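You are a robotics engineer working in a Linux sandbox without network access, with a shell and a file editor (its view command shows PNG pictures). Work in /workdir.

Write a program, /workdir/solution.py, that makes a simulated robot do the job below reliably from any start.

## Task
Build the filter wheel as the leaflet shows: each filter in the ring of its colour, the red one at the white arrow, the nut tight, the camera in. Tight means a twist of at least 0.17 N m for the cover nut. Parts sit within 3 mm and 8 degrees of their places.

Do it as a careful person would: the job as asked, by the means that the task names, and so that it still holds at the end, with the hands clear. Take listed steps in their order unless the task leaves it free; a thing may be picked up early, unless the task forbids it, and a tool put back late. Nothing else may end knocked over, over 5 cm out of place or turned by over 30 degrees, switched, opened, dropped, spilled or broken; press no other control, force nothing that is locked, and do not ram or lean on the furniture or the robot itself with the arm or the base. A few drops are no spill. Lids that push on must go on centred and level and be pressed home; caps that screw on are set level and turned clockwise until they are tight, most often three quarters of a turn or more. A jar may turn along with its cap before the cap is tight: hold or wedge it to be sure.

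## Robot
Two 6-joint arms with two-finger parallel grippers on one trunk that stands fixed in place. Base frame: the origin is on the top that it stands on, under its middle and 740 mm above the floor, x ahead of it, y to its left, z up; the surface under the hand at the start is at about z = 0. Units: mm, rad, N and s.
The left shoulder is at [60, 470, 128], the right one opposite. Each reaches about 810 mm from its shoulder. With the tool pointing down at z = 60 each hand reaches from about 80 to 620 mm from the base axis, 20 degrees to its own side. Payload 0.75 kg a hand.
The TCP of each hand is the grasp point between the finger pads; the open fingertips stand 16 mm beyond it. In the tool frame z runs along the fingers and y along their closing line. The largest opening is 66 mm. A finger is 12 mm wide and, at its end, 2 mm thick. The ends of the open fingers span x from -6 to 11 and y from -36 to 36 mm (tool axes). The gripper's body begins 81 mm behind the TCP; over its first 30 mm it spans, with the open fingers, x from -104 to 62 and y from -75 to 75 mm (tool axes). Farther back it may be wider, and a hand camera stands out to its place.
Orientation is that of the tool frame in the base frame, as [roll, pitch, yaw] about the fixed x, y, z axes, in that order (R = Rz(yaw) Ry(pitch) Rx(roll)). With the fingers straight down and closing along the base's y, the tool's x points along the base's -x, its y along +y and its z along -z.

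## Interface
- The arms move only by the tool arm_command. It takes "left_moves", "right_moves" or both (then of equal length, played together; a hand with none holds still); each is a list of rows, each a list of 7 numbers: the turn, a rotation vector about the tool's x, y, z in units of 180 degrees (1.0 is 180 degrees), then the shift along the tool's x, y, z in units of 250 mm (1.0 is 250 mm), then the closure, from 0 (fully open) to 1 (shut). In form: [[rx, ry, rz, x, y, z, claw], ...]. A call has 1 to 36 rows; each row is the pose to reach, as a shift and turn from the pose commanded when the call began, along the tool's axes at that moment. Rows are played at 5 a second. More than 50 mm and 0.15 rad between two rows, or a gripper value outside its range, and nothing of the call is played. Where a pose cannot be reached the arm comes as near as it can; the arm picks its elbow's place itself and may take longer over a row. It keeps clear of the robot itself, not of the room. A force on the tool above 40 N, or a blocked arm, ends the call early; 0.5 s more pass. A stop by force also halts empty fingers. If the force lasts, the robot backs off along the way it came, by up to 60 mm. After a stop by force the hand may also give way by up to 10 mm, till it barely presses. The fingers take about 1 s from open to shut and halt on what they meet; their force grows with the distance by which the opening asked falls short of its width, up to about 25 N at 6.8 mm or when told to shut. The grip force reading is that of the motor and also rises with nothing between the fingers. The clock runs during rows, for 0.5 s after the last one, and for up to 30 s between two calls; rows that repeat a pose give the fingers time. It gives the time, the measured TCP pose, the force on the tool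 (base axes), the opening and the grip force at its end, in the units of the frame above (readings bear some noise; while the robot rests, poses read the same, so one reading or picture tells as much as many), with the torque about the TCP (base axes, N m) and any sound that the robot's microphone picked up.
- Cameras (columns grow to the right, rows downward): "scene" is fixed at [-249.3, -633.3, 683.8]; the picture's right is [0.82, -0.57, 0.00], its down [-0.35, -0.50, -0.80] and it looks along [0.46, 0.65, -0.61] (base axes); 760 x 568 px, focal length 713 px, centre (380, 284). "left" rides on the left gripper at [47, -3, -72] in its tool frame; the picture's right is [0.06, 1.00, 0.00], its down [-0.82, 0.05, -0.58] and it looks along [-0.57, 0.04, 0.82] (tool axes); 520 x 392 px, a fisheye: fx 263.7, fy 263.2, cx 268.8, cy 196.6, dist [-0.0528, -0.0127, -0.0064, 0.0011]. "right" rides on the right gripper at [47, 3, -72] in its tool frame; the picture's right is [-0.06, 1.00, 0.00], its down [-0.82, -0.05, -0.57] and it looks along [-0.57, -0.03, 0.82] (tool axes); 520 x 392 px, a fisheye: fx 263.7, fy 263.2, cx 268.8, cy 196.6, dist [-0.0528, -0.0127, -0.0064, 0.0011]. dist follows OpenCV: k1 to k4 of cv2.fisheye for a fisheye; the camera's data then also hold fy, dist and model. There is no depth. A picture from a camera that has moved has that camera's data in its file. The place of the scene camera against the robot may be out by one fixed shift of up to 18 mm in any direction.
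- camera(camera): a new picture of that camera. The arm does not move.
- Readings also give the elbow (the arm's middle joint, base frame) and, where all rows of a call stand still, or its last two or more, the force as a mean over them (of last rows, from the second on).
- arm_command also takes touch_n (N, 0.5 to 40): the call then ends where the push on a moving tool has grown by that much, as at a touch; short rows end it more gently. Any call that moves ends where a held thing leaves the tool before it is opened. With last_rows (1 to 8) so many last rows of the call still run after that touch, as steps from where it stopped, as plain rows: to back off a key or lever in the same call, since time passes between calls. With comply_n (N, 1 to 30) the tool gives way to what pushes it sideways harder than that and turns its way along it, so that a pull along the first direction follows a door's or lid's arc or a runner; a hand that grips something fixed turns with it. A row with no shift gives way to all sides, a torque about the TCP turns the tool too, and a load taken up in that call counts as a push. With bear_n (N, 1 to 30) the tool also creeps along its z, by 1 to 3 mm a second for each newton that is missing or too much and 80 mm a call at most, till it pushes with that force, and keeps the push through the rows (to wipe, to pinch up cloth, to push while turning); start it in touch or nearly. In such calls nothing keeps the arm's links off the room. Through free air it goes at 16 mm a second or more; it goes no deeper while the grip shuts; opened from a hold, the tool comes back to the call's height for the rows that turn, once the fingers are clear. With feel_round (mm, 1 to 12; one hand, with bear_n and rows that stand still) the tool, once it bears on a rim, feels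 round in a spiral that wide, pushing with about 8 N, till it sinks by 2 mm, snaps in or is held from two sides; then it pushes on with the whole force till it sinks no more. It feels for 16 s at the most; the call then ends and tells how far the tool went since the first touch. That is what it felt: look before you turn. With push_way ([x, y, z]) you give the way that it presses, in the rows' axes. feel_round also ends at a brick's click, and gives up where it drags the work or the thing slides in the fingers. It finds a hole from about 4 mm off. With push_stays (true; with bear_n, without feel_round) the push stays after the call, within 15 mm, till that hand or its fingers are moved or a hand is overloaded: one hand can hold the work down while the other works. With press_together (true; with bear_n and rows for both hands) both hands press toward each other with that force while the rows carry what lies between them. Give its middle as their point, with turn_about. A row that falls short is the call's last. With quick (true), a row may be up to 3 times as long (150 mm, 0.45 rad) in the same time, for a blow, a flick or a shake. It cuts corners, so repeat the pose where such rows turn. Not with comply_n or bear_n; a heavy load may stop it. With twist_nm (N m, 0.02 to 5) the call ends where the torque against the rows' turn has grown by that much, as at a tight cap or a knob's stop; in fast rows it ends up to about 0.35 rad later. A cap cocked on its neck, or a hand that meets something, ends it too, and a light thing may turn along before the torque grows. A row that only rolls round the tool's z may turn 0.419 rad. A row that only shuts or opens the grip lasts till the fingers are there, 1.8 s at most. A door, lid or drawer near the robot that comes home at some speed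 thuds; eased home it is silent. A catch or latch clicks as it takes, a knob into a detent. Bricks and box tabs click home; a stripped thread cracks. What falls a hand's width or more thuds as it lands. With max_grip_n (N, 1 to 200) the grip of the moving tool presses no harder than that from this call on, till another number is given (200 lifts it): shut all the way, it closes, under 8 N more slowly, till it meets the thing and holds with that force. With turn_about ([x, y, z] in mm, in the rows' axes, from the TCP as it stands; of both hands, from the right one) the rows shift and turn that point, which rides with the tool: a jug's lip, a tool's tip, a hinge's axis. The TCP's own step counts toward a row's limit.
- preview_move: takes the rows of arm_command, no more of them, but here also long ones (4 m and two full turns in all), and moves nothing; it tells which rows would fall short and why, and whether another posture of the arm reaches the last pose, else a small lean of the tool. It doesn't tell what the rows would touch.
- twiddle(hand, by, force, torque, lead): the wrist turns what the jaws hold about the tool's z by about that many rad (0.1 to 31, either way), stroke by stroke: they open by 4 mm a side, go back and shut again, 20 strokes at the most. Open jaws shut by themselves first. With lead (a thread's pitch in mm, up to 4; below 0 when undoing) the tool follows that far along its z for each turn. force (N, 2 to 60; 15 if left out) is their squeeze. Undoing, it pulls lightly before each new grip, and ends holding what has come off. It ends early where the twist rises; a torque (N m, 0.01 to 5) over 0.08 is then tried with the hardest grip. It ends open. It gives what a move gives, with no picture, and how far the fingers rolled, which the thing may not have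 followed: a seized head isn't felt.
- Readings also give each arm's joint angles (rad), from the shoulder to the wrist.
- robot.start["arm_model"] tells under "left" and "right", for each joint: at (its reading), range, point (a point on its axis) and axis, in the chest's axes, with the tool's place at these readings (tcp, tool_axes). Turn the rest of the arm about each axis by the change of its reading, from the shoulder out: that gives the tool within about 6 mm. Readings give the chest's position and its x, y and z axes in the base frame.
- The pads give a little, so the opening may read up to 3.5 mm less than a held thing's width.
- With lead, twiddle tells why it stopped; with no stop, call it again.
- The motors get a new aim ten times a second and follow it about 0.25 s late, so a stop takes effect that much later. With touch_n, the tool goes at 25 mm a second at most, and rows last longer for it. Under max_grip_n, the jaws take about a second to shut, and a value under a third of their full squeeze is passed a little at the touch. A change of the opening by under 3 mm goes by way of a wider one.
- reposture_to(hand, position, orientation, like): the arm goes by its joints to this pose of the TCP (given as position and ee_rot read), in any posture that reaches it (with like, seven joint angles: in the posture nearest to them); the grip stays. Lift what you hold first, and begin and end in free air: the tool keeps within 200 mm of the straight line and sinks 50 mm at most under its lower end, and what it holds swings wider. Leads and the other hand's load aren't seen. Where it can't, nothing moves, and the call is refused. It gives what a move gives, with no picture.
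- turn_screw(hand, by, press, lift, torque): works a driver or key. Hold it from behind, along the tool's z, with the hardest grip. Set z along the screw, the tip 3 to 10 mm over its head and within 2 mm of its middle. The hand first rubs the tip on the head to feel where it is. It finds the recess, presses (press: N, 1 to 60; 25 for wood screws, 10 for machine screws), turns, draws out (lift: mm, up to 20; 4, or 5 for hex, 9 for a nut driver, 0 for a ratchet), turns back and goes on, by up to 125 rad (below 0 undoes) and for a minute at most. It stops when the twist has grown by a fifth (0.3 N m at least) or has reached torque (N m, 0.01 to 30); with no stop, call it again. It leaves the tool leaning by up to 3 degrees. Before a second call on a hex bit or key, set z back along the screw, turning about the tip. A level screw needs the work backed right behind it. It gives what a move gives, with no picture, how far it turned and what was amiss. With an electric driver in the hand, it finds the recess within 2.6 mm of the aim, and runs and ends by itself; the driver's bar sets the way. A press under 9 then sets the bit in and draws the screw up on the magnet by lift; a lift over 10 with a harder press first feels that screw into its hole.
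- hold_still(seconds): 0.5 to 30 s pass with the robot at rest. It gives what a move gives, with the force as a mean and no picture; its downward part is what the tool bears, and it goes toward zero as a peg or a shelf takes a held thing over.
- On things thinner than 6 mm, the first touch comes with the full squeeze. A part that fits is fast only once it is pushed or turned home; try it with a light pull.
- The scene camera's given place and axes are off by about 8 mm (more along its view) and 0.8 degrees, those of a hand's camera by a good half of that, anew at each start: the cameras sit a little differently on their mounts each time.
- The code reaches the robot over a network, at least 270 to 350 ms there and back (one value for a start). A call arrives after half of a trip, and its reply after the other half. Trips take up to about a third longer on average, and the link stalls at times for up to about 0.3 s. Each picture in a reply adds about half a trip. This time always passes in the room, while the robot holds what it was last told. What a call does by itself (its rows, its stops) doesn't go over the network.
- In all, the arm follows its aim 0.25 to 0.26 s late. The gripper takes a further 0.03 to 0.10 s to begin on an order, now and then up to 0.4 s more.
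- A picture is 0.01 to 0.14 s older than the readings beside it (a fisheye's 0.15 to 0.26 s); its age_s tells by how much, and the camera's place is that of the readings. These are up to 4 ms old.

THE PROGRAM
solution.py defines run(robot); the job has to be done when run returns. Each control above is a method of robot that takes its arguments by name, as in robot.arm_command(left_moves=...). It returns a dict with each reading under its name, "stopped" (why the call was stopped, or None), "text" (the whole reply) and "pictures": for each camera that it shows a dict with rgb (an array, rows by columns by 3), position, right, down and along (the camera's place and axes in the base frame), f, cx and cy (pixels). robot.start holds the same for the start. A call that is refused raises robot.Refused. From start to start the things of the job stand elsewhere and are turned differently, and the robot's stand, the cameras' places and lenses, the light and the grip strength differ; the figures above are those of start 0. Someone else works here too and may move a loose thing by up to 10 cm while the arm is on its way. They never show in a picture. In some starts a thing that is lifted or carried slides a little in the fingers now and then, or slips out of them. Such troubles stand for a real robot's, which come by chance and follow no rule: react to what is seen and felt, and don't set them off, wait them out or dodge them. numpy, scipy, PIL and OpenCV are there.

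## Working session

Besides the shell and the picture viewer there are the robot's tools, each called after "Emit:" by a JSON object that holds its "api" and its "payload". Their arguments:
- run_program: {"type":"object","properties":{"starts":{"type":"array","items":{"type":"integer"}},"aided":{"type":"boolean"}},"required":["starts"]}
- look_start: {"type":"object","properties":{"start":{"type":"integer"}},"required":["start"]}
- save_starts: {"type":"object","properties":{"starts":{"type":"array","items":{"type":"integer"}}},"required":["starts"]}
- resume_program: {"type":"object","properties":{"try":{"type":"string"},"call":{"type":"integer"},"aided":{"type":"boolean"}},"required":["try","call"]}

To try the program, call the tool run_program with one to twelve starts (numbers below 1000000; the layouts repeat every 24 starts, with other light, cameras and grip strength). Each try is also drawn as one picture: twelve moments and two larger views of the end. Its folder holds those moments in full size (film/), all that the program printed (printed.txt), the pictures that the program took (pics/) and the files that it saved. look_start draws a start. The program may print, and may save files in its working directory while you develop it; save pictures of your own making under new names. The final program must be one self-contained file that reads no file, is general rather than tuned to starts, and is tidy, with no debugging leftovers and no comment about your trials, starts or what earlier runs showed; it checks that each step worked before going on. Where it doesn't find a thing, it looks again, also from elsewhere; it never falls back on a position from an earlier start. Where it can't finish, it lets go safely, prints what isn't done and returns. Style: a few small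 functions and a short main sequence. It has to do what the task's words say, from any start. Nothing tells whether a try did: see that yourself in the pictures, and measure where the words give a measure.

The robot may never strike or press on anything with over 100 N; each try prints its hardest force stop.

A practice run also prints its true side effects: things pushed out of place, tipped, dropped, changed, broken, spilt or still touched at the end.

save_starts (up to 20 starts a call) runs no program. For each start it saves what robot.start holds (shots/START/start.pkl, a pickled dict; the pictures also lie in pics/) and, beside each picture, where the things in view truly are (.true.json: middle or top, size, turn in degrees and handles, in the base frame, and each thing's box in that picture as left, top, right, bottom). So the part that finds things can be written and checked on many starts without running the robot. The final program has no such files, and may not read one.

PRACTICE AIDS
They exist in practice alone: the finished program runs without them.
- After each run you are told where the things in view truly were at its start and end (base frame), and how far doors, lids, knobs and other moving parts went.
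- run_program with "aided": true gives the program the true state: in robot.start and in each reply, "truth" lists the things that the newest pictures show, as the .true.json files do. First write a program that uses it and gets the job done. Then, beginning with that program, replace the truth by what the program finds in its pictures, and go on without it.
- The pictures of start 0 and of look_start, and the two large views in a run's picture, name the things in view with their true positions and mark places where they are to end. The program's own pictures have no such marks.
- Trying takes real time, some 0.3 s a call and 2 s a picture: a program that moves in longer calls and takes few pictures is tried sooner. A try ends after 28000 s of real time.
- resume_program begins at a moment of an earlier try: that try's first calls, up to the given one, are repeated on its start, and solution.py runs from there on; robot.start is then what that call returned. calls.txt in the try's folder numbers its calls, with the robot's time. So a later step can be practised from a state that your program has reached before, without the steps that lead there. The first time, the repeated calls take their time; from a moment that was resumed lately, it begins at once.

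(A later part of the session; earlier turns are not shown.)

```bash
cd /workdir && ls && cat build.sh && wc -l src/*.py && cat src/10_head.py src/20_view.py src/30_shapes.py
```

```text
__pycache__
base0.py
base1.py
build.sh
c1.py
c10.py
c2.py
c3.py
c4.py
c5.py
c6.py
c7.py
c8.py
c9.py
cal.pkl
cal2.pkl
cal3.pkl
dbg.py
dev.py
dv.py
e5.py
e6.py
e7.py
e8.py
e9.py
exp1.py
exp2.py
exp3.py
exp4.py
fing.pkl
g1.py
g10.py
g2.py
g3.py
g4.py
g5.py
g6.py
g7.py
g8.py
g9.py
h1.py
h10.py
h11.py
h12.py
h2.py
h3.py
h4.py
h5.py
h6.py
h7.py
h8.py
h9.py
k1.py
k2.py
k3.py
k4.py
kin.py
mont.py
n1.py
n2.py
n3.py
n4.py
n5.py
n6.py
nuthead.py
old_016.py
p1.py
pics
poses.pkl
probe.py
replay.py
runs
sh.py
shots
solution.py
src
src_022
stage.py
start0
tab.py
tab.txt
tab2.py
v
wide.pkl
#!/bin/bash
# usage: build.sh [extra files]   (no extra files: final build without debug lines)
cd /workdir
if [ $# -eq 0 ]; then cat src/[1-8]*.py | grep -v '#D$' | sed -e :a -e '/^\n*$/{$d;N;ba' -e '}' > solution.py; else cat src/[1-8]*.py "$@" > solution.py; fi
python3 -m py_compile solution.py && wc -l solution.py
   83 src/10_head.py
  183 src/20_view.py
  116 src/30_shapes.py
  172 src/40_arm.py
   92 src/50_find.py
  160 src/60_plan.py
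  163 src/70_look.py
  224 src/80_work.py
 1193 total
"""Builds the filter wheel: disc, five filters, cover, nut, camera. Lengths in mm, angles in rad."""
import contextlib
import functools
import itertools

import cv2
import numpy as np
from scipy import ndimage
from scipy.optimize import least_squares
from scipy.spatial.transform import Rotation

X, Y, Z = np.eye(3)
DOWN = np.diag([-1.0, 1.0, -1.0])


class Trouble(Exception):
    """A step did not work."""


# ---------------------------------------------------------------- geometry

def turn(vector):
    return cv2.Rodrigues(np.asarray(vector, float))[0]


def turn_vector(matrix):
    return Rotation.from_matrix(matrix[:3, :3]).as_rotvec()


def frame(position=(0, 0, 0), axes=np.eye(3)):
    pose = np.eye(4)
    pose[:3, :3], pose[:3, 3] = axes, position
    return pose


def inverse(pose):
    return frame(-pose[:3, :3].T @ pose[:3, 3], pose[:3, :3].T)


def carry(pose, points):
    return np.asarray(points, float) @ pose[:3, :3].T + pose[:3, 3]


def nudge(pose, change):
    """The pose shifted by change[:3] and turned about its origin by change[3:], in base axes."""
    return frame(pose[:3, 3] + change[:3], turn(change[3:]) @ pose[:3, :3])


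def gap(pose, other):
    """The change that takes other to pose."""
    return np.r_[pose[:3, 3] - other[:3, 3], turn_vector(pose[:3, :3] @ other[:3, :3].T)]


def shifted(pose, shift):
    return frame(pose[:3, 3] + shift, pose[:3, :3])


def unit(vector):
    return vector / (np.linalg.norm(vector, axis=-1, keepdims=True) + 1e-12)


def wrap(angle):
    return (angle + np.pi) % (2 * np.pi) - np.pi


def heading(vector):
    return np.arctan2(vector[1], vector[0])


def tilt(pose):
    return np.arccos(np.clip(pose[2, 2], -1, 1))


def swing(source, target):
    """The shortest turn from one direction to another."""
    axis = np.cross(source, target)
    return turn(unit(axis) * np.arctan2(np.linalg.norm(axis), source @ target))


def levelled(pose):
    return frame(pose[:3, 3], swing(pose[:3, 2], Z) @ pose[:3, :3])


# ---------------------------------------------------------------- pictures

# A colour is (log red/green, log green/blue); a contrast adds log brightness and is inside less outside.
WOOD = np.array([0.19, 0.37])
COLOURS = {"red": (0.93, 0.28), "yellow": (0.17, 1.35), "green": (-0.68, 0.62), "blue": (-0.33, -0.5),
           "purple": (0.37, -0.55), "orange": (0.68, 1.0), "brass": (0.25, 1.05)}
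DARKER, LIGHTER = np.array([0, 0, -1.0]), np.array([0, 0, 1.0])
GREY_ON_WOOD, BLACK_ON_WOOD = np.r_[-WOOD, 0], np.r_[-WOOD, -0.3]


def contrast(colour, behind=(0, 0)):
    return np.r_[np.subtract(COLOURS[colour], behind), 0]


def sample(image, pixels):
    rows = [pixels[..., 1], pixels[..., 0]]
    if image.ndim == 2:
        return ndimage.map_coordinates(image, rows, order=1)
    return np.stack([ndimage.map_coordinates(image[..., k], rows, order=1) for k in range(image.shape[2])], -1)


class View:
    """A fisheye picture with the camera's pose and its colours balanced on the wood."""

    def __init__(self, picture, pose):
        self.pose, self.lens = pose, picture["dist"]
        self.focal = np.array([picture["f"], picture["fy"]])
        self.centre = np.array([picture["cx"], picture["cy"]])
        self.rgb = picture["rgb"].astype(np.float32)
        red, green, blue = np.moveaxis(np.log(cv2.GaussianBlur(self.rgb, (0, 0), 0.7) + 6), -1, 0)
        self.tone = np.dstack([red - green, green - blue, np.maximum(np.maximum(red, green), blue)])
        wood = (abs(self.tone[..., 0] - 0.25) < 0.23) & (abs(self.tone[..., 1] - 0.47) < 0.28) & (self.tone[..., 2] > 4.1)
        self.tone -= (np.median(self.tone[wood], 0) - np.r_[WOOD, 0]) if wood.mean() > 0.03 else np.array([0, 0, 5])
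        rows, columns = np.indices(red.shape)
        self.clear = np.hypot(columns - red.shape[1] / 2, rows - red.shape[0] / 2) < red.shape[1] / 2 - 8
        self.clear[:3] = self.clear[-3:] = False

    def bend(self, angle):
        return 1 + sum(k * angle ** (2 * n + 2) for n, k in enumerate(self.lens))

    def project(self, points):
        local = carry(inverse(self.pose), points)
        side = np.hypot(local[..., 0], local[..., 1]) + 1e-9
        angle = np.minimum(np.arctan2(side, local[..., 2]), 1.4)
        return local[..., :2] * (angle * self.bend(angle) / side)[..., None] * self.focal + self.centre

    def rays(self, pixels):
        flat = (np.asarray(pixels, float) - self.centre) / self.focal
        angle = side = np.linalg.norm(flat, axis=-1, keepdims=True) + 1e-9
        for _ in range(8):
            angle = side / self.bend(np.minimum(angle, 1.3))
        return np.concatenate([flat * np.sin(angle) / side, np.cos(angle)], -1) @ self.pose[:3, :3].T

    def at_height(self, pixels, height):
        rays = self.rays(pixels)
        return self.pose[:3, 3] + rays * (height - self.pose[2, 3]) / np.minimum(rays[..., 2:], -1e-3)

    def hide(self, points, margin=5):
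        """Leaves out the part of the picture that the hull of these points covers."""
        mask = np.zeros(self.clear.shape, np.uint8)
        hull = cv2.convexHull(np.int32(self.project(points).round()))
        cv2.fillConvexPoly(mask, hull, 1)
        cv2.polylines(mask, [hull], True, 1, 2 * margin + 1)
        self.clear &= mask == 0

    def shows(self, pixels):
        return sample(self.clear.astype(np.float32), pixels) > 0.9

    def share(self, colour):
        """How much each pixel looks like the colour, from 0 to 1."""
        if colour == "clutter":
            return np.maximum(self.share("not wood"), (self.tone[..., 2] < -0.9) * self.clear)
        if colour == "not wood":
            return np.clip(np.linalg.norm(self.tone[..., :2] - 1.2 * WOOD, axis=-1) / 0.1 - 2.2, 0, 1) * self.clear
        origin = WOOD if colour in ("yellow", "orange", "brass") else np.zeros(2)
        way = np.array(COLOURS[colour]) - origin
        chroma = self.tone[..., :2] - origin
        along, across = chroma @ way / (way @ way), abs(chroma @ [way[1], -way[0]]) / (way @ way)
        like = np.clip(along / 0.2 - 1.6, 0, 1) * np.clip((0.5 - across / (abs(along) + 0.1)) / 0.15, 0, 1) * (self.tone[..., 2] > -1.5)
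        if colour == "brass":  # It is paler than yellow paint, and its glare is white.
            like = np.maximum(like * np.clip(6 - 3 * cv2.dilate(along, np.ones((3, 3))), 0, 1), self.rgb[..., :2].min(-1) > 245)
        return np.float32(like * self.clear)

    def from_above(self, image, places):
        """The image's values at a grid of places, weighted by how steeply these are seen."""
        steep = np.clip(unit(self.pose[:3, 3] - places)[..., 2] - 0.45, 0, 1)
        return steep * cv2.remap(image.astype(np.float32), self.project(places).astype(np.float32), None, cv2.INTER_LINEAR)


# ---------------------------------------------------------------- outlines and their fit
# An outline is rows of: point, tangent, outward direction, contrast.

def edge(points, tangents, outward, colour):
    return np.hstack([np.broadcast_to(part, points.shape) for part in (points, tangents, outward, colour)])


def circle(centre, radius, colour, middle=0.0, half=np.pi):
    count = max(4, int(half * (4 + radius / 7)))
    angles = middle + half * (2 * (np.arange(count) + 0.5) / count - 1)
    outward = np.c_[np.cos(angles), np.sin(angles), np.zeros(count)]
    return edge(np.add(centre, radius * outward), np.cross(Z, outward), outward, colour)


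def line(start, end, outward, colour, count=6):
    points = np.linspace(start, end, count + 2)[1:-1]
    return edge(points, unit(np.subtract(end, start)), outward, colour)


def facing(centre, radius, eye):
    """Middle and half width of the arc of an upright cylinder that faces the eye."""
    way = eye[:2] - centre[:2]
    return heading(way), np.arccos(min(1.0, radius / (np.linalg.norm(way) + 1e-9)))


def flanks(centre, radius, low, high, eye, colour, count=6):
    middle, half = facing(np.array(centre), radius, eye)
    ways = [turn(Z * (middle + side * half))[:, 0] for side in (1, -1)]
    return np.vstack([line(centre + radius * way + low * Z, centre + radius * way + high * Z, way, colour, count)
                      for way in ways])[:2 * count * (half > 0.5)]


def drum(radius, low, high, eye, colour):
    """The silhouette of a cylinder about the z axis."""
    middle, half = facing(np.zeros(3), radius, eye)
    parts = [flanks(np.zeros(3), radius, low, high, eye, colour, max(2, int((high - low) / 4)))]
    for height, way in ((high, 1), (low, -1)):
        face_seen = way * (eye[2] - height) > 0
        rim = circle(height * Z, radius, colour, middle + np.pi * face_seen, np.pi - half if face_seen else half)
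        rim[:, 6:9] += way * Z * (not face_seen) * 9 if half > 0.3 else 0
        parts.append(rim[:len(rim) * int(face_seen or half > 0.3)])
    return np.vstack(parts)


def find_edges(view, pose, outline, reach):
    """Looks across each outline point for its edge. Gives the points seen, their edges, normals and strengths."""
    points = carry(pose, outline[:, :3])
    pixels = view.project(points)
    keep = view.shows(pixels)
    outline, points, pixels = outline[keep], points[keep], pixels[keep]
    along = unit(view.project(points + 0.1 * outline[:, 3:6] @ pose[:3, :3].T) - pixels)
    normals = np.c_[along[:, 1], -along[:, 0]]
    outward = view.project(points + 0.1 * outline[:, 6:9] @ pose[:3, :3].T) - pixels
    normals *= np.where((normals * outward).sum(1) < 0, -1, 1)[:, None]
    steps = np.arange(-reach - 1.5, reach + 1.6, 0.5)
    across = pixels[:, None] + steps[:, None] * normals[:, None]
    tones = (sample(view.tone, across) * unit(outline[:, None, 9:])).sum(-1)
    drop, steps = (tones[:, :-4] - tones[:, 4:]) * view.shows(across[:, 2:-2]), steps[2:-2]
    rgb = sample(view.rgb, across)
    sharp = np.linalg.norm(rgb[:, 1:-3] - rgb[:, 3:-1], axis=-1)
    best = 1 + np.argmax((np.sqrt(np.maximum(drop, 0)) * np.exp(-0.5 * (steps / reach) ** 2))[:, 1:-1], 1)
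    near = abs(np.arange(len(steps)) - best[:, None]) <= 2
    peak, rows = 1 + np.argmax((sharp * near)[:, 1:-1], 1), np.arange(len(best))
    before, top, after = sharp[rows, peak - 1], sharp[rows, peak], sharp[rows, peak + 1]
    offset = steps[peak] + 0.5 * np.clip(0.5 * (after - before) / np.maximum(2 * top - before - after, 1e-3), -1, 1)
    trust = np.clip(drop[rows, best] / np.linalg.norm(outline[:, 9:], axis=1) / 0.17 - 0.4, 0, 1)
    return outline[:, :3], pixels + offset[:, None] * normals, normals, trust


class Fit:
    """The pose of an outline in some views, drawn towards a guess of the given spread (three mm, three rad)."""

    def __init__(self, views, shape, guess, spread, search=4):
        self.pose, prior = guess, np.diag(1 / np.square(spread))
        widest = max(3, search * views[0].focal[0] / min(np.linalg.norm(view.pose[:3, 3] - guess[:3, 3]) for view in views))
        for reach in [widest, *np.geomspace(widest, 2, 2 + int(2.5 * np.log(widest / 2))), 2]:
            outlines = [shape(carry(inverse(self.pose), view.pose[:3, 3])) for view in views]
            found = [find_edges(view, self.pose, outline, reach) for view, outline in zip(views, outlines)]
            trust = np.concatenate([edges[3] for edges in found])
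            for _ in range(2):
                poses = np.array([nudge(self.pose, change) for change in np.vstack([np.zeros(6), 1e-4 * np.eye(6)])])
                misses = np.hstack([((view.project(points @ poses[:, :3, :3].transpose(0, 2, 1) + poses[:, None, :3, 3])
                                      - edges) * normals).sum(-1) for view, (points, edges, normals, _) in zip(views, found)])
                miss, slopes = misses[0], (misses[1:] - misses[0]) / 1e-4
                weighted = slopes * trust / (1 + (miss / (0.22 * reach)) ** 2) / (0.5 * reach) ** 2
                self.certainty = weighted @ slopes.T
                pull = weighted @ miss + prior @ gap(self.pose, guess)
                self.pose = nudge(self.pose, -np.linalg.solve(self.certainty + prior, pull))
        self.score = (trust * np.exp(-miss ** 2)).sum() / max(len(trust), 0.35 * sum(map(len, outlines)))

    def __lt__(self, other):
        return self.score < other.score


# ---------------------------------------------------------------- the parts
# Each part's frame has its origin in the middle of its underside. The white arrow, the red ring and the port lie along -x.

FILTERS = ("red", "yellow", "green", "blue", "purple")
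RINGS = {colour: turn(Z * k * 2 * np.pi / 5) @ [-42, 0, 6] for k, colour in enumerate(FILTERS)}
PORT = np.array([-42, 0, 29.5])
ORDER = ("disc", *FILTERS[::-1], "cover", "nut", "camera")
# For each part: what it sits on, where, and how far above that it first meets its guide.
SEATS = {"disc": ("housing", 10 * Z, 51), "cover": ("housing", 17.2 * Z, 43), "nut": ("cover", 31 * Z, 12),
         "camera": ("cover", PORT - 10.7 * Z, 11), **{colour: ("disc", RINGS[colour] - 3.6 * Z, 4) for colour in FILTERS}}
FINGER = np.array([[8.5, 0, 16.5], [-2, 0, 16.5], [8.5, 2, 16.5], [-29, 7, -57], [17, 22, -26], [21, 45, -33], [-29, 45, -57]])


def finger_shape(eye):
    """The edges of the open fingers, in the tool frame."""
    parts = []
    for mirror in ([1, 1, 1], [1, -1, 1]):
        corners = np.array([[8.5, 33, 16.7], [-1.8, 32.87, 16.5], [-28.56, 40.45, -56.5], [7.9, 35.6, 16.1], [15.7, 51, -20.9]])
        near, far, root, back, shoulder = corners * mirror
        parts += [line(near, far, -Y * mirror, DARKER, 5), line(far, root, -Y * mirror, DARKER, 14),
                  line(back, shoulder, X, DARKER, 10)]
    return np.vstack(parts)


def housing_shape(eye):
    middle, half = facing(np.zeros(3), 72, eye)
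    arrow = np.array([[-73.85, 0, 17.2], [-88.6, 8.5, 17.2], [-88.6, -8.5, 17.2]])
    rim = np.vstack([circle(17 * Z, 72, BLACK_ON_WOOD, middle + np.pi, np.pi - half),
                     circle(0 * Z, 71.5, BLACK_ON_WOOD, middle, half)[:99 * (half > 0.3)]])
    return np.vstack([rim[abs(rim[:, 1]) > 16], circle([-42, 0, 10.1], 14, contrast("blue")),
                      flanks(np.zeros(3), 3.8, 15, 38, eye, LIGHTER), flanks(np.zeros(3), 3.1, 45, 57, eye, LIGHTER)]
                     + [line(arrow[k], arrow[k - 1], arrow.mean(0) - arrow[k - 2], LIGHTER, 5) for k in range(3)])


def disc_shape(eye):
    parts = [circle(6 * Z, 63, GREY_ON_WOOD), circle(21 * Z, 4.15, DARKER)]
    for colour, centre in RINGS.items():
        parts += [circle(centre, 20.3, contrast(colour)), circle(centre, 14.35, -contrast(colour, WOOD / 2))]
    return np.vstack(parts)


def cover_shape(eye):
    middle, half = facing(np.zeros(3), 72, eye)
    rim = np.vstack([circle(17.3 * Z, 72, GREY_ON_WOOD, middle + np.pi, np.pi - half),
                     circle(0 * Z, 72, GREY_ON_WOOD, middle, half)[:99 * (half > 0.3)]])
    return np.vstack([rim[rim[:, 0] < 71], circle(31 * Z, 4.3, DARKER), circle(PORT, 19.5, LIGHTER),
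                      circle(PORT, 16.25, DARKER), circle([81, 0, 17.3], 9.7, GREY_ON_WOOD, 0, 2.2),
                      circle([81, 0, 17.3], 3.3, -GREY_ON_WOOD)])


def filter_top(eye):
    """The black ring alone: a filter's body does not stand out from the ring of its colour."""
    return np.vstack([circle(12.5 * Z, 14.6, DARKER), circle(12.5 * Z, 12.27, LIGHTER)])


def filter_shape(colour):
    return lambda eye: np.vstack([drum(16.07, 4.07, 10.2, eye, contrast(colour, WOOD))] + [filter_top(eye)] * int(eye[2] > 20))


def nut_shape(eye):
    brass = contrast("brass", WOOD)
    boss = np.vstack([drum(7.5, 0, 3, eye, brass)[:99 * int(eye[2] < 4)], circle(0 * Z, 3.17, DARKER)[:99 * int(eye[2] < -20)]])
    return np.vstack([drum(12.44, 4.1, 15, eye, brass), circle(15 * Z, 3.17, DARKER) if eye[2] > 35 else boss])


def camera_shape(eye):
    """An orange body between a silver nose and a black cap."""
    orange, (middle, half) = contrast("orange", WOOD), facing(np.zeros(3), 18.25, eye)
    if eye[2] - 60 > 1.5 * np.hypot(*eye[:2]):
        return np.vstack([drum(18.25, 12, 56, eye, orange), circle(60 * Z, 15.3, -contrast("orange"))])
    parts = [flanks(np.zeros(3), 18.25, 12, 56, eye, orange, 14), drum(15.7, 0, 12, eye, GREY_ON_WOOD), drum(15.3, 56, 60, eye, 2 * DARKER)]
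    parts[1:] = parts[1][parts[1][:, 2] < 9][::2], parts[2][parts[2][:, 2] > 59.9]
    for height, way, colour in ((12, -1, [1, 1, -1]), (56, 1, [-0.5, -0.5, 1.6])):
        rim = circle(height * Z, 15.6 if way * (eye[2] - height) > 0 else 18.25, np.array(colour), middle, 0.85 * half)
        parts.append(np.c_[rim[:, :6], np.tile(way * Z, (len(rim), 1)), rim[:, 9:]])
    return np.vstack(parts)


class Part:
    """A round part: its look, its bulk as (x, radius, height) cylinders, the (width, height) of its grip,
    the (tilt, number of headings) in which it may lie, and where it was last seen."""

    def __init__(self, name, colour, outline, bulk, grip, lies):
        self.name, self.colour, self.outline, self.bulk, self.grip, self.lies = name, colour, outline, bulk, grip, lies
        self.radius, self.height = bulk[0][1:]
        self.round, self.core = len(bulk) == 1, {"camera": 34, "nut": 9.5}.get(name, self.height / 2)
        self.spread = np.array([10, 10, 8] + [min(0.25, 5 / self.radius)] * 2 + [0.4])
        self.pose, self.leads, self.placed, self.seated = None, [], False, False
        self.hull = np.vstack([circle([x, 0, z], radius, DARKER)[:, :3] for x, radius, height in bulk for z in (0, height)])

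    def shape(self, eye):
        return filter_top(eye) if self.placed and self.name in FILTERS else self.outline(eye)

    def middle(self, pose=None):
        """The middle of what bears its colour."""
        return carry(self.pose if pose is None else pose, self.core * Z)

    def guesses(self, place, floor):
        for angle, count in self.lies:
            height = floor + self.core * abs(np.cos(angle)) + self.radius * np.sin(angle) * (angle > 1)
            for step in range(count):
                axes = turn(Z * step * 2 * np.pi / count) @ turn(Y * angle)
                yield frame(place + (height - place[2]) * Z - axes[:, 2] * self.core, axes)


def all_parts():
    upright_or_lying = [(0, 1), (np.pi / 2, 12)]
    parts = [Part("housing", "not wood", housing_shape, [(0, 72, 17), (0, 6, 59), (81.5, 6, 41), (-81, 10, 17)], None, [(0, 12)]),
             Part("disc", "not wood", disc_shape, [(0, 63, 6), (0, 8, 21)], (20, 9.5), [(0, 16)]),
             Part("cover", "not wood", cover_shape, [(0, 72, 17.3), (-42, 19.5, 29.5), (81, 10, 17.3)], (26, 20.5), [(0, 16)]),
             Part("nut", "brass", nut_shape, [(0, 12.5, 15)], (25, 7), upright_or_lying),
             Part("camera", "orange", camera_shape, [(0, 18.5, 60)], (37, 36), upright_or_lying)]
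    parts += [Part(colour, colour, filter_shape(colour), [(0, 16, 12.5)], (32, 6.3), [(0, 1), (0.5, 6)]) for colour in FILTERS]
    return {part.name: part for part in parts}
```

```bash
cd /workdir && cat src/40_arm.py src/50_find.py
```

```text
# ---------------------------------------------------------------- the arms

JOINTS = [0, 1, 3, 4, 5, 6]
FRICTION = np.array([4.5, 9, 7.5, 2, 0.5, 6]) / 1000
SAG = np.array([0, 4.3, 3, 13, 18, 0]) / 1e5
WIDEST, TIP, WRIST, LINK, STRETCH = 66, 16.3, 200, 303, 597


def camera_pose(picture):
    return frame(picture["position"], Rotation.from_matrix(np.transpose([picture[k] for k in ("right", "down", "along")])).as_matrix())


def fingers(opening):
    return [(FINGER + opening / 2 * Y) * [1, side, 1] for side in (1, -1)]


class Arm:
    """One arm, with its joints' offsets, its camera's mount and the play that friction leaves in each joint."""

    def __init__(self, robot, side):
        self.robot, self.side, self.sign = robot, side, 1 if side == "left" else -1
        model, chest = robot.start["arm_model"][side], robot.start["chest position"]
        self.zero, self.limits, self.pivots, self.axes = (np.array(model[key])[JOINTS] for key in ("at", "range", "point", "axis"))
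        self.pivots, self.axes = self.pivots + chest, unit(self.axes)
        self.home = frame(np.add(model["tcp"], chest), Rotation.from_matrix(np.transpose(model["tool_axes"])).as_matrix())
        self.offsets, self.slack, self.closure = np.zeros(6), np.zeros(6), 0.0
        self.note(robot.start)
        self.goal, self.load, self.held, self.wall = self.joints, None, None, np.inf
        self.mount = self.told_mount = inverse(self.pose) @ camera_pose(robot.start["pictures"][side])

    def forward(self, joints):
        """The tool's pose and Jacobian."""
        moved, axes, pivots = np.eye(4), [], []
        for axis, pivot, angle in zip(self.axes, self.pivots, joints - self.zero):
            axes.append(moved[:3, :3] @ axis)
            pivots.append(carry(moved, pivot))
            step = turn(axis * angle)
            moved = moved @ frame(pivot - step @ pivot, step)
        pose = moved @ self.home
        return pose, np.hstack([np.cross(axes, pose[:3, 3] - pivots), axes]).T

    def solve(self, pose, joints=None):
        """The joint angles for a pose, near the given ones or else with the elbow up; None if it is out of reach."""
        if joints is None:
            bearing = heading(carry(pose, -WRIST * Z) - self.pivots[1])
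            roll = wrap(heading(np.cross(pose[:3, 1], Z)) - bearing)
            joints = np.array([-self.sign * bearing, 0.2, 1.6, 0, 1.3, self.sign * roll])
        for _ in range(25):
            reached, jacobian = self.forward(joints)
            step = np.linalg.solve(jacobian, gap(pose, reached))
            joints = joints + step / max(1, abs(step).max() / 0.35)
            if abs(step).max() < 1e-4:
                return joints
        return None

    def note(self, reply):
        read = {key[len(self.side) + 1:]: value for key, value in reply.items() if key.startswith(self.side)}
        pose = frame(read["position"], Rotation.from_euler("xyz", read["ee_rot"]).as_matrix())
        self.joints = self.solve(pose, np.array(read["joint angles"])[JOINTS])
        self.opening, self.force, self.twist, self.reply = read["opening"], read["force"], -pose[:3, 2] @ read["ft_torque"], reply

    @property
    def pose(self):
        return self.forward(self.joints + self.offsets)[0]

    @property
    def wound(self):
        """How far the last joint is turned clockwise, as seen along the tool."""
        return self.joints[5] * np.sign(self.axes[5] @ self.home[:3, 2])

    def elbow_room(self, pose):
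        """How far the elbow stays from the wall on the left; it swings back as the hand nears the shoulder."""
        wrist = carry(pose, -WRIST * Z) - self.pivots[1]
        rise = np.arctan2(wrist[2], np.hypot(*wrist[:2])) + np.arccos(min(1, np.linalg.norm(wrist) / LINK / 2))
        return self.wall - 60 - self.pivots[1, 1] - LINK * np.cos(rise) * np.sin(heading(wrist))

    def within_reach(self, pose, stretch=STRETCH):
        """The pose, moved in or out if the arm would be all but stretched or its elbow at the wall."""
        wrist = carry(pose, -WRIST * Z) - self.pivots[1]
        outward = unit(wrist * [1, 1, 0])
        for _ in range(20):
            pose = shifted(pose, 4 * outward * (self.elbow_room(pose) < 14 and wrist[1] < 0))
        return shifted(pose, -outward * 1.2 * max(np.linalg.norm(wrist) - stretch, 0))

    def aim(self, joints, slack):
        """The pose to command so that the joints come to rest at these readings."""
        pose, jacobian = self.forward(joints)
        lever = jacobian[2] - 130 * np.cross(jacobian[3:].T, pose[:3, 2])[:, 2]
        return self.forward(joints + SAG * lever + slack)[0]

    def send(self, rows, **options):
        """Plays (turn, shift) rows with the present closure. Gives the reason if they were stopped."""
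        rows = [[*np.divide(row[:3], np.pi), *np.divide(row[3:], 250), self.closure] for row in rows]
        self.note(self.robot.arm_command(**{self.side + "_moves": np.array(rows).tolist()}, **options))
        if self.reply["stopped"]:
            self.goal, self.slack = self.joints, np.zeros(6)
        return self.reply["stopped"]

    def play(self, poses, rest=1, keep=0.0, **options):
        """Plays tool poses as rows, each aimed ahead of the friction. Of the last miss the share `keep` is not made up for."""
        joints, slack, rows = self.joints + keep * (self.goal - self.joints), self.slack, []
        origin = inverse(self.aim(joints, slack))
        for pose in poses:
            goal = self.solve(pose, joints + self.offsets)
            if goal is None:
                raise Trouble("a pose is out of reach")
            way = np.clip((goal - self.offsets - joints) / 0.0012, -1, 1)
            slack, joints = slack + way ** 2 * (np.sign(way) * FRICTION - slack), goal - self.offsets
            row = origin @ self.aim(joints, slack)
            rows.append([*turn_vector(row), *row[:3, 3]])
        self.goal, self.slack = joints, slack
        return self.send(rows + rows[-1:] * rest, **options)

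    def move(self, pose, step=35, rest=1, **options):
        """Goes straight to a pose, turning the way that the joints allow."""
        while True:
            start, here, goal = self.joints + self.offsets, self.pose[:3, 3], self.solve(pose)
            if goal is None:
                raise Trouble("a pose is out of reach")
            turns = [self.forward(start + (goal - start) * share)[0][:3, :3] for share in np.linspace(0, 1, 7)]
            angle = sum(np.linalg.norm(turn_vector(a.T @ b)) for a, b in zip(turns, turns[1:]))
            count = int(max(np.linalg.norm(pose[:3, 3] - here) / step, angle / 0.11)) + 1
            shares = np.arange(1, count + 1)[:min(30, int(2.6 / max(angle, 1e-6) * count))] / count
            poses = [self.within_reach(frame(here + (pose[:3, 3] - here) * share, self.forward(start + (goal - start) * share)[0][:3, :3]),
                                       STRETCH + 5) for share in shares]
            if self.play(poses, rest, **options):
                raise Trouble(f"the {self.side} hand was {self.reply['stopped']}")
            if len(shares) == count:
                return

    def creep(self, pose, point, keep=0.6):
        """A fine move that takes a point of the tool to its place in the pose; sideways it goes by the wrist, which sticks least."""
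        here = self.forward(self.joints + keep * (self.goal - self.joints) + self.offsets)[0]
        miss, lever, twist = carry(pose, point) - carry(here, point), here[:3, :3] @ (point + WRIST * Z), gap(pose, here)[3:]
        miss[2] *= abs(miss[2]) > 1.2
        axes = turn(Z * twist[2]) @ swing(unit(lever), unit(lever + miss * [1, 1, 0])) @ here[:3, :3]
        axes = axes if np.linalg.norm(turn_vector(axes.T @ pose[:3, :3])) < 0.018 else pose[:3, :3]
        if self.play([frame(carry(here, point) + miss - axes @ point, axes)], keep=keep):
            raise Trouble(f"the {self.side} hand was {self.reply['stopped']}")

    def settle(self, pose, point=TIP * Z, within=0.7):
        """Corrects small misses till the point of the tool rests at its place."""
        for _ in range(6):
            if np.linalg.norm((carry(pose, point) - carry(self.pose, point)) * [1, 1, 0.35]) < within:
                break
            self.creep(pose, point, 0.4)

    def roll(self, angle, step, **options):
        """Turns the hand about its own axis."""
        stopped = self.send([[0, 0, at, 0, 0, 0] for at in np.linspace(0, angle, int(abs(angle) / step) + 2)[1:]], **options)
        self.goal = self.joints
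        return stopped

    def grip(self, opening):
        self.closure = float(np.clip(1 - opening / WIDEST, 0, 1))
        self.send([np.zeros(6)] * 3)

    def look(self):
        picture = self.robot.camera(camera=self.side)["pictures"][self.side]
        self.joints = self.solve(camera_pose(picture) @ inverse(self.told_mount), self.joints)
        return self.view(picture, self.joints)

    def view(self, picture, joints):
        """The picture as seen from these joint readings, with the fingers left out."""
        tool = self.forward(joints + self.offsets)[0]
        view = View(picture, tool @ self.mount)
        view.picture, view.joints = picture, joints
        for finger in fingers(self.opening):
            view.hide(carry(tool, finger), 3)
        return view


# ---------------------------------------------------------------- finding things

TABLE, BOARD = np.array([[-60, -600], [560, 620]]), 9


def grid_of(corners, step, height):
    places = np.mgrid[corners[0, 0]:corners[1, 0]:step, corners[0, 1]:corners[1, 1]:step].transpose(1, 2, 0)
    return np.dstack([places, np.full(places.shape[:2], height)])


def fuse(views, colour, places):
    """How much each place of a grid looks like the colour over all views, and whether it is seen."""
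    seen = sum(view.from_above(view.clear, places) for view in views)
    return sum(view.from_above(view.share(colour), places) for view in views) / (seen + 0.02), seen / (seen + 0.02)


def blobs(views, part, corners, floor):
    """The places between the corners that look most like the part, by colour and size, and how much they do."""
    step, rim = min(3.0, part.radius / 6), 1.1 * part.radius + 14
    places = grid_of(corners + [[-rim], [rim]], step, floor + 0.7 * min(part.height, 36))
    like, seen = fuse(views, part.colour, places)
    radii = step * np.hypot(*np.indices([2 * int(rim / step) + 1] * 2) - int(rim / step))
    inner, outer = (radii < part.radius) * (0.3 + 2 * (radii / 72) ** 4), 1.0 * (abs(radii - rim + 5) < 5)
    match = sum(sign * cv2.filter2D(like, -1, kernel) / np.maximum(cv2.filter2D(seen, -1, kernel), 0.55 * kernel.sum())
                for sign, kernel in ((1, inner), (-0.8, outer)))
    match *= ((places[..., :2] > corners[0]) & (places[..., :2] < corners[1])).all(-1)
    for _ in range(3 if part.radius > 50 else 7):
        best = np.unravel_index(match.argmax(), match.shape)
        if match[best] > 0.25:
            yield places[best], match[best]
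        match *= np.linalg.norm(places - places[best], axis=-1) > 1.7 * part.radius


def around(place, reach):
    return place[:2] + np.array([[-reach], [reach]])


def spot(views, part, corners, floor=5):
    """Fits of the part at its likeliest places between the corners, the best first."""
    fits = []
    for place, match in blobs(views, part, corners, floor):
        best = sorted(views, key=lambda view: np.linalg.norm(view.pose[:3, 3] - place) / (view.shows(view.project(place[None]))[0] + 0.1))[:2]
        fits.append(max(Fit(best, part.shape, guess, part.spread, 3 + part.radius / 10) for guess in part.guesses(place, floor)))
        fits[-1].score *= min(1, 0.3 + 1.5 * match)
    return sorted(fits, reverse=True)


def polish(views, part, pose):
    """The best of several fits that start near a pose."""
    middle = frame(part.core * Z)
    turns = [0 * Z, *0.12 * np.eye(3), *-0.12 * np.eye(3)] + [np.pi * X] * int(tilt(pose) > 1)
    return max(Fit(views, part.shape, pose @ middle @ frame(axes=turn(vector)) @ inverse(middle), part.spread, search)
               for vector in turns for search in (2.5, 6))


def find_fingers(arm, views):
    """Corrects the camera's mount by the fingers, which stay dark and still in every picture."""
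    picture = dict(views[0].picture, rgb=np.max([view.rgb for view in views], 0))
    fit = Fit([View(picture, arm.mount)], finger_shape, np.eye(4), [5, 5, 6, 0.007, 0.007, 0.007], 14)
    if fit.score < 0.6:
        raise Trouble(f"the {arm.side} camera does not show the fingers")
    arm.mount = inverse(fit.pose) @ arm.mount


def calibrate(arms, sightings):
    """Finds the joints' offsets and cameras' mounts with which all (arm, view, fit) sightings of the housing agree. Gives its pose."""
    if min(sum(sighting[0] is arm for sighting in sightings) for arm in arms) < 3:
        raise Trouble("the housing is not seen well enough")
    base, tips = levelled(sightings[0][2].pose), frame(TIP * Z)
    base[2, 3] = BOARD
    spread = np.array([[0.03, 0.02, 0.02, 0.05, 0.03, 0.04] + [0.3] * 3 + [0.004] * 3] * 2 + [[50, 50, 1.5, 0.002, 0.002, 1] * 2])
    floor = np.diag(np.square([0.3, 0.3, 0.3, 0.002, 0.002, 0.002]))
    weights = [np.linalg.inv(np.linalg.cholesky(np.linalg.inv(fit.certainty + 1e-3 * np.eye(6)) + floor)) for _, _, fit in sightings]

    def unpack(values):
        *rows, last = values.reshape(3, 12) * spread
        return {arm: (row[:6], nudge(tips, row[6:]) @ inverse(tips) @ arm.mount) for arm, row in zip(arms, rows)}, nudge(base, last[:6])

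    def misses(values):
        trial, housing = unpack(values)
        return np.concatenate([values] + [
            weight @ gap(arm.forward(view.joints + trial[arm][0])[0] @ trial[arm][1] @ inverse(view.pose) @ fit.pose, housing)
            for weight, (arm, view, fit) in zip(weights, sightings)])

    found, housing = unpack(least_squares(misses, np.zeros(36), loss="soft_l1", f_scale=2, ftol=1e-5).x)
    for arm in arms:
        arm.offsets, arm.mount = found[arm]
    return housing
```

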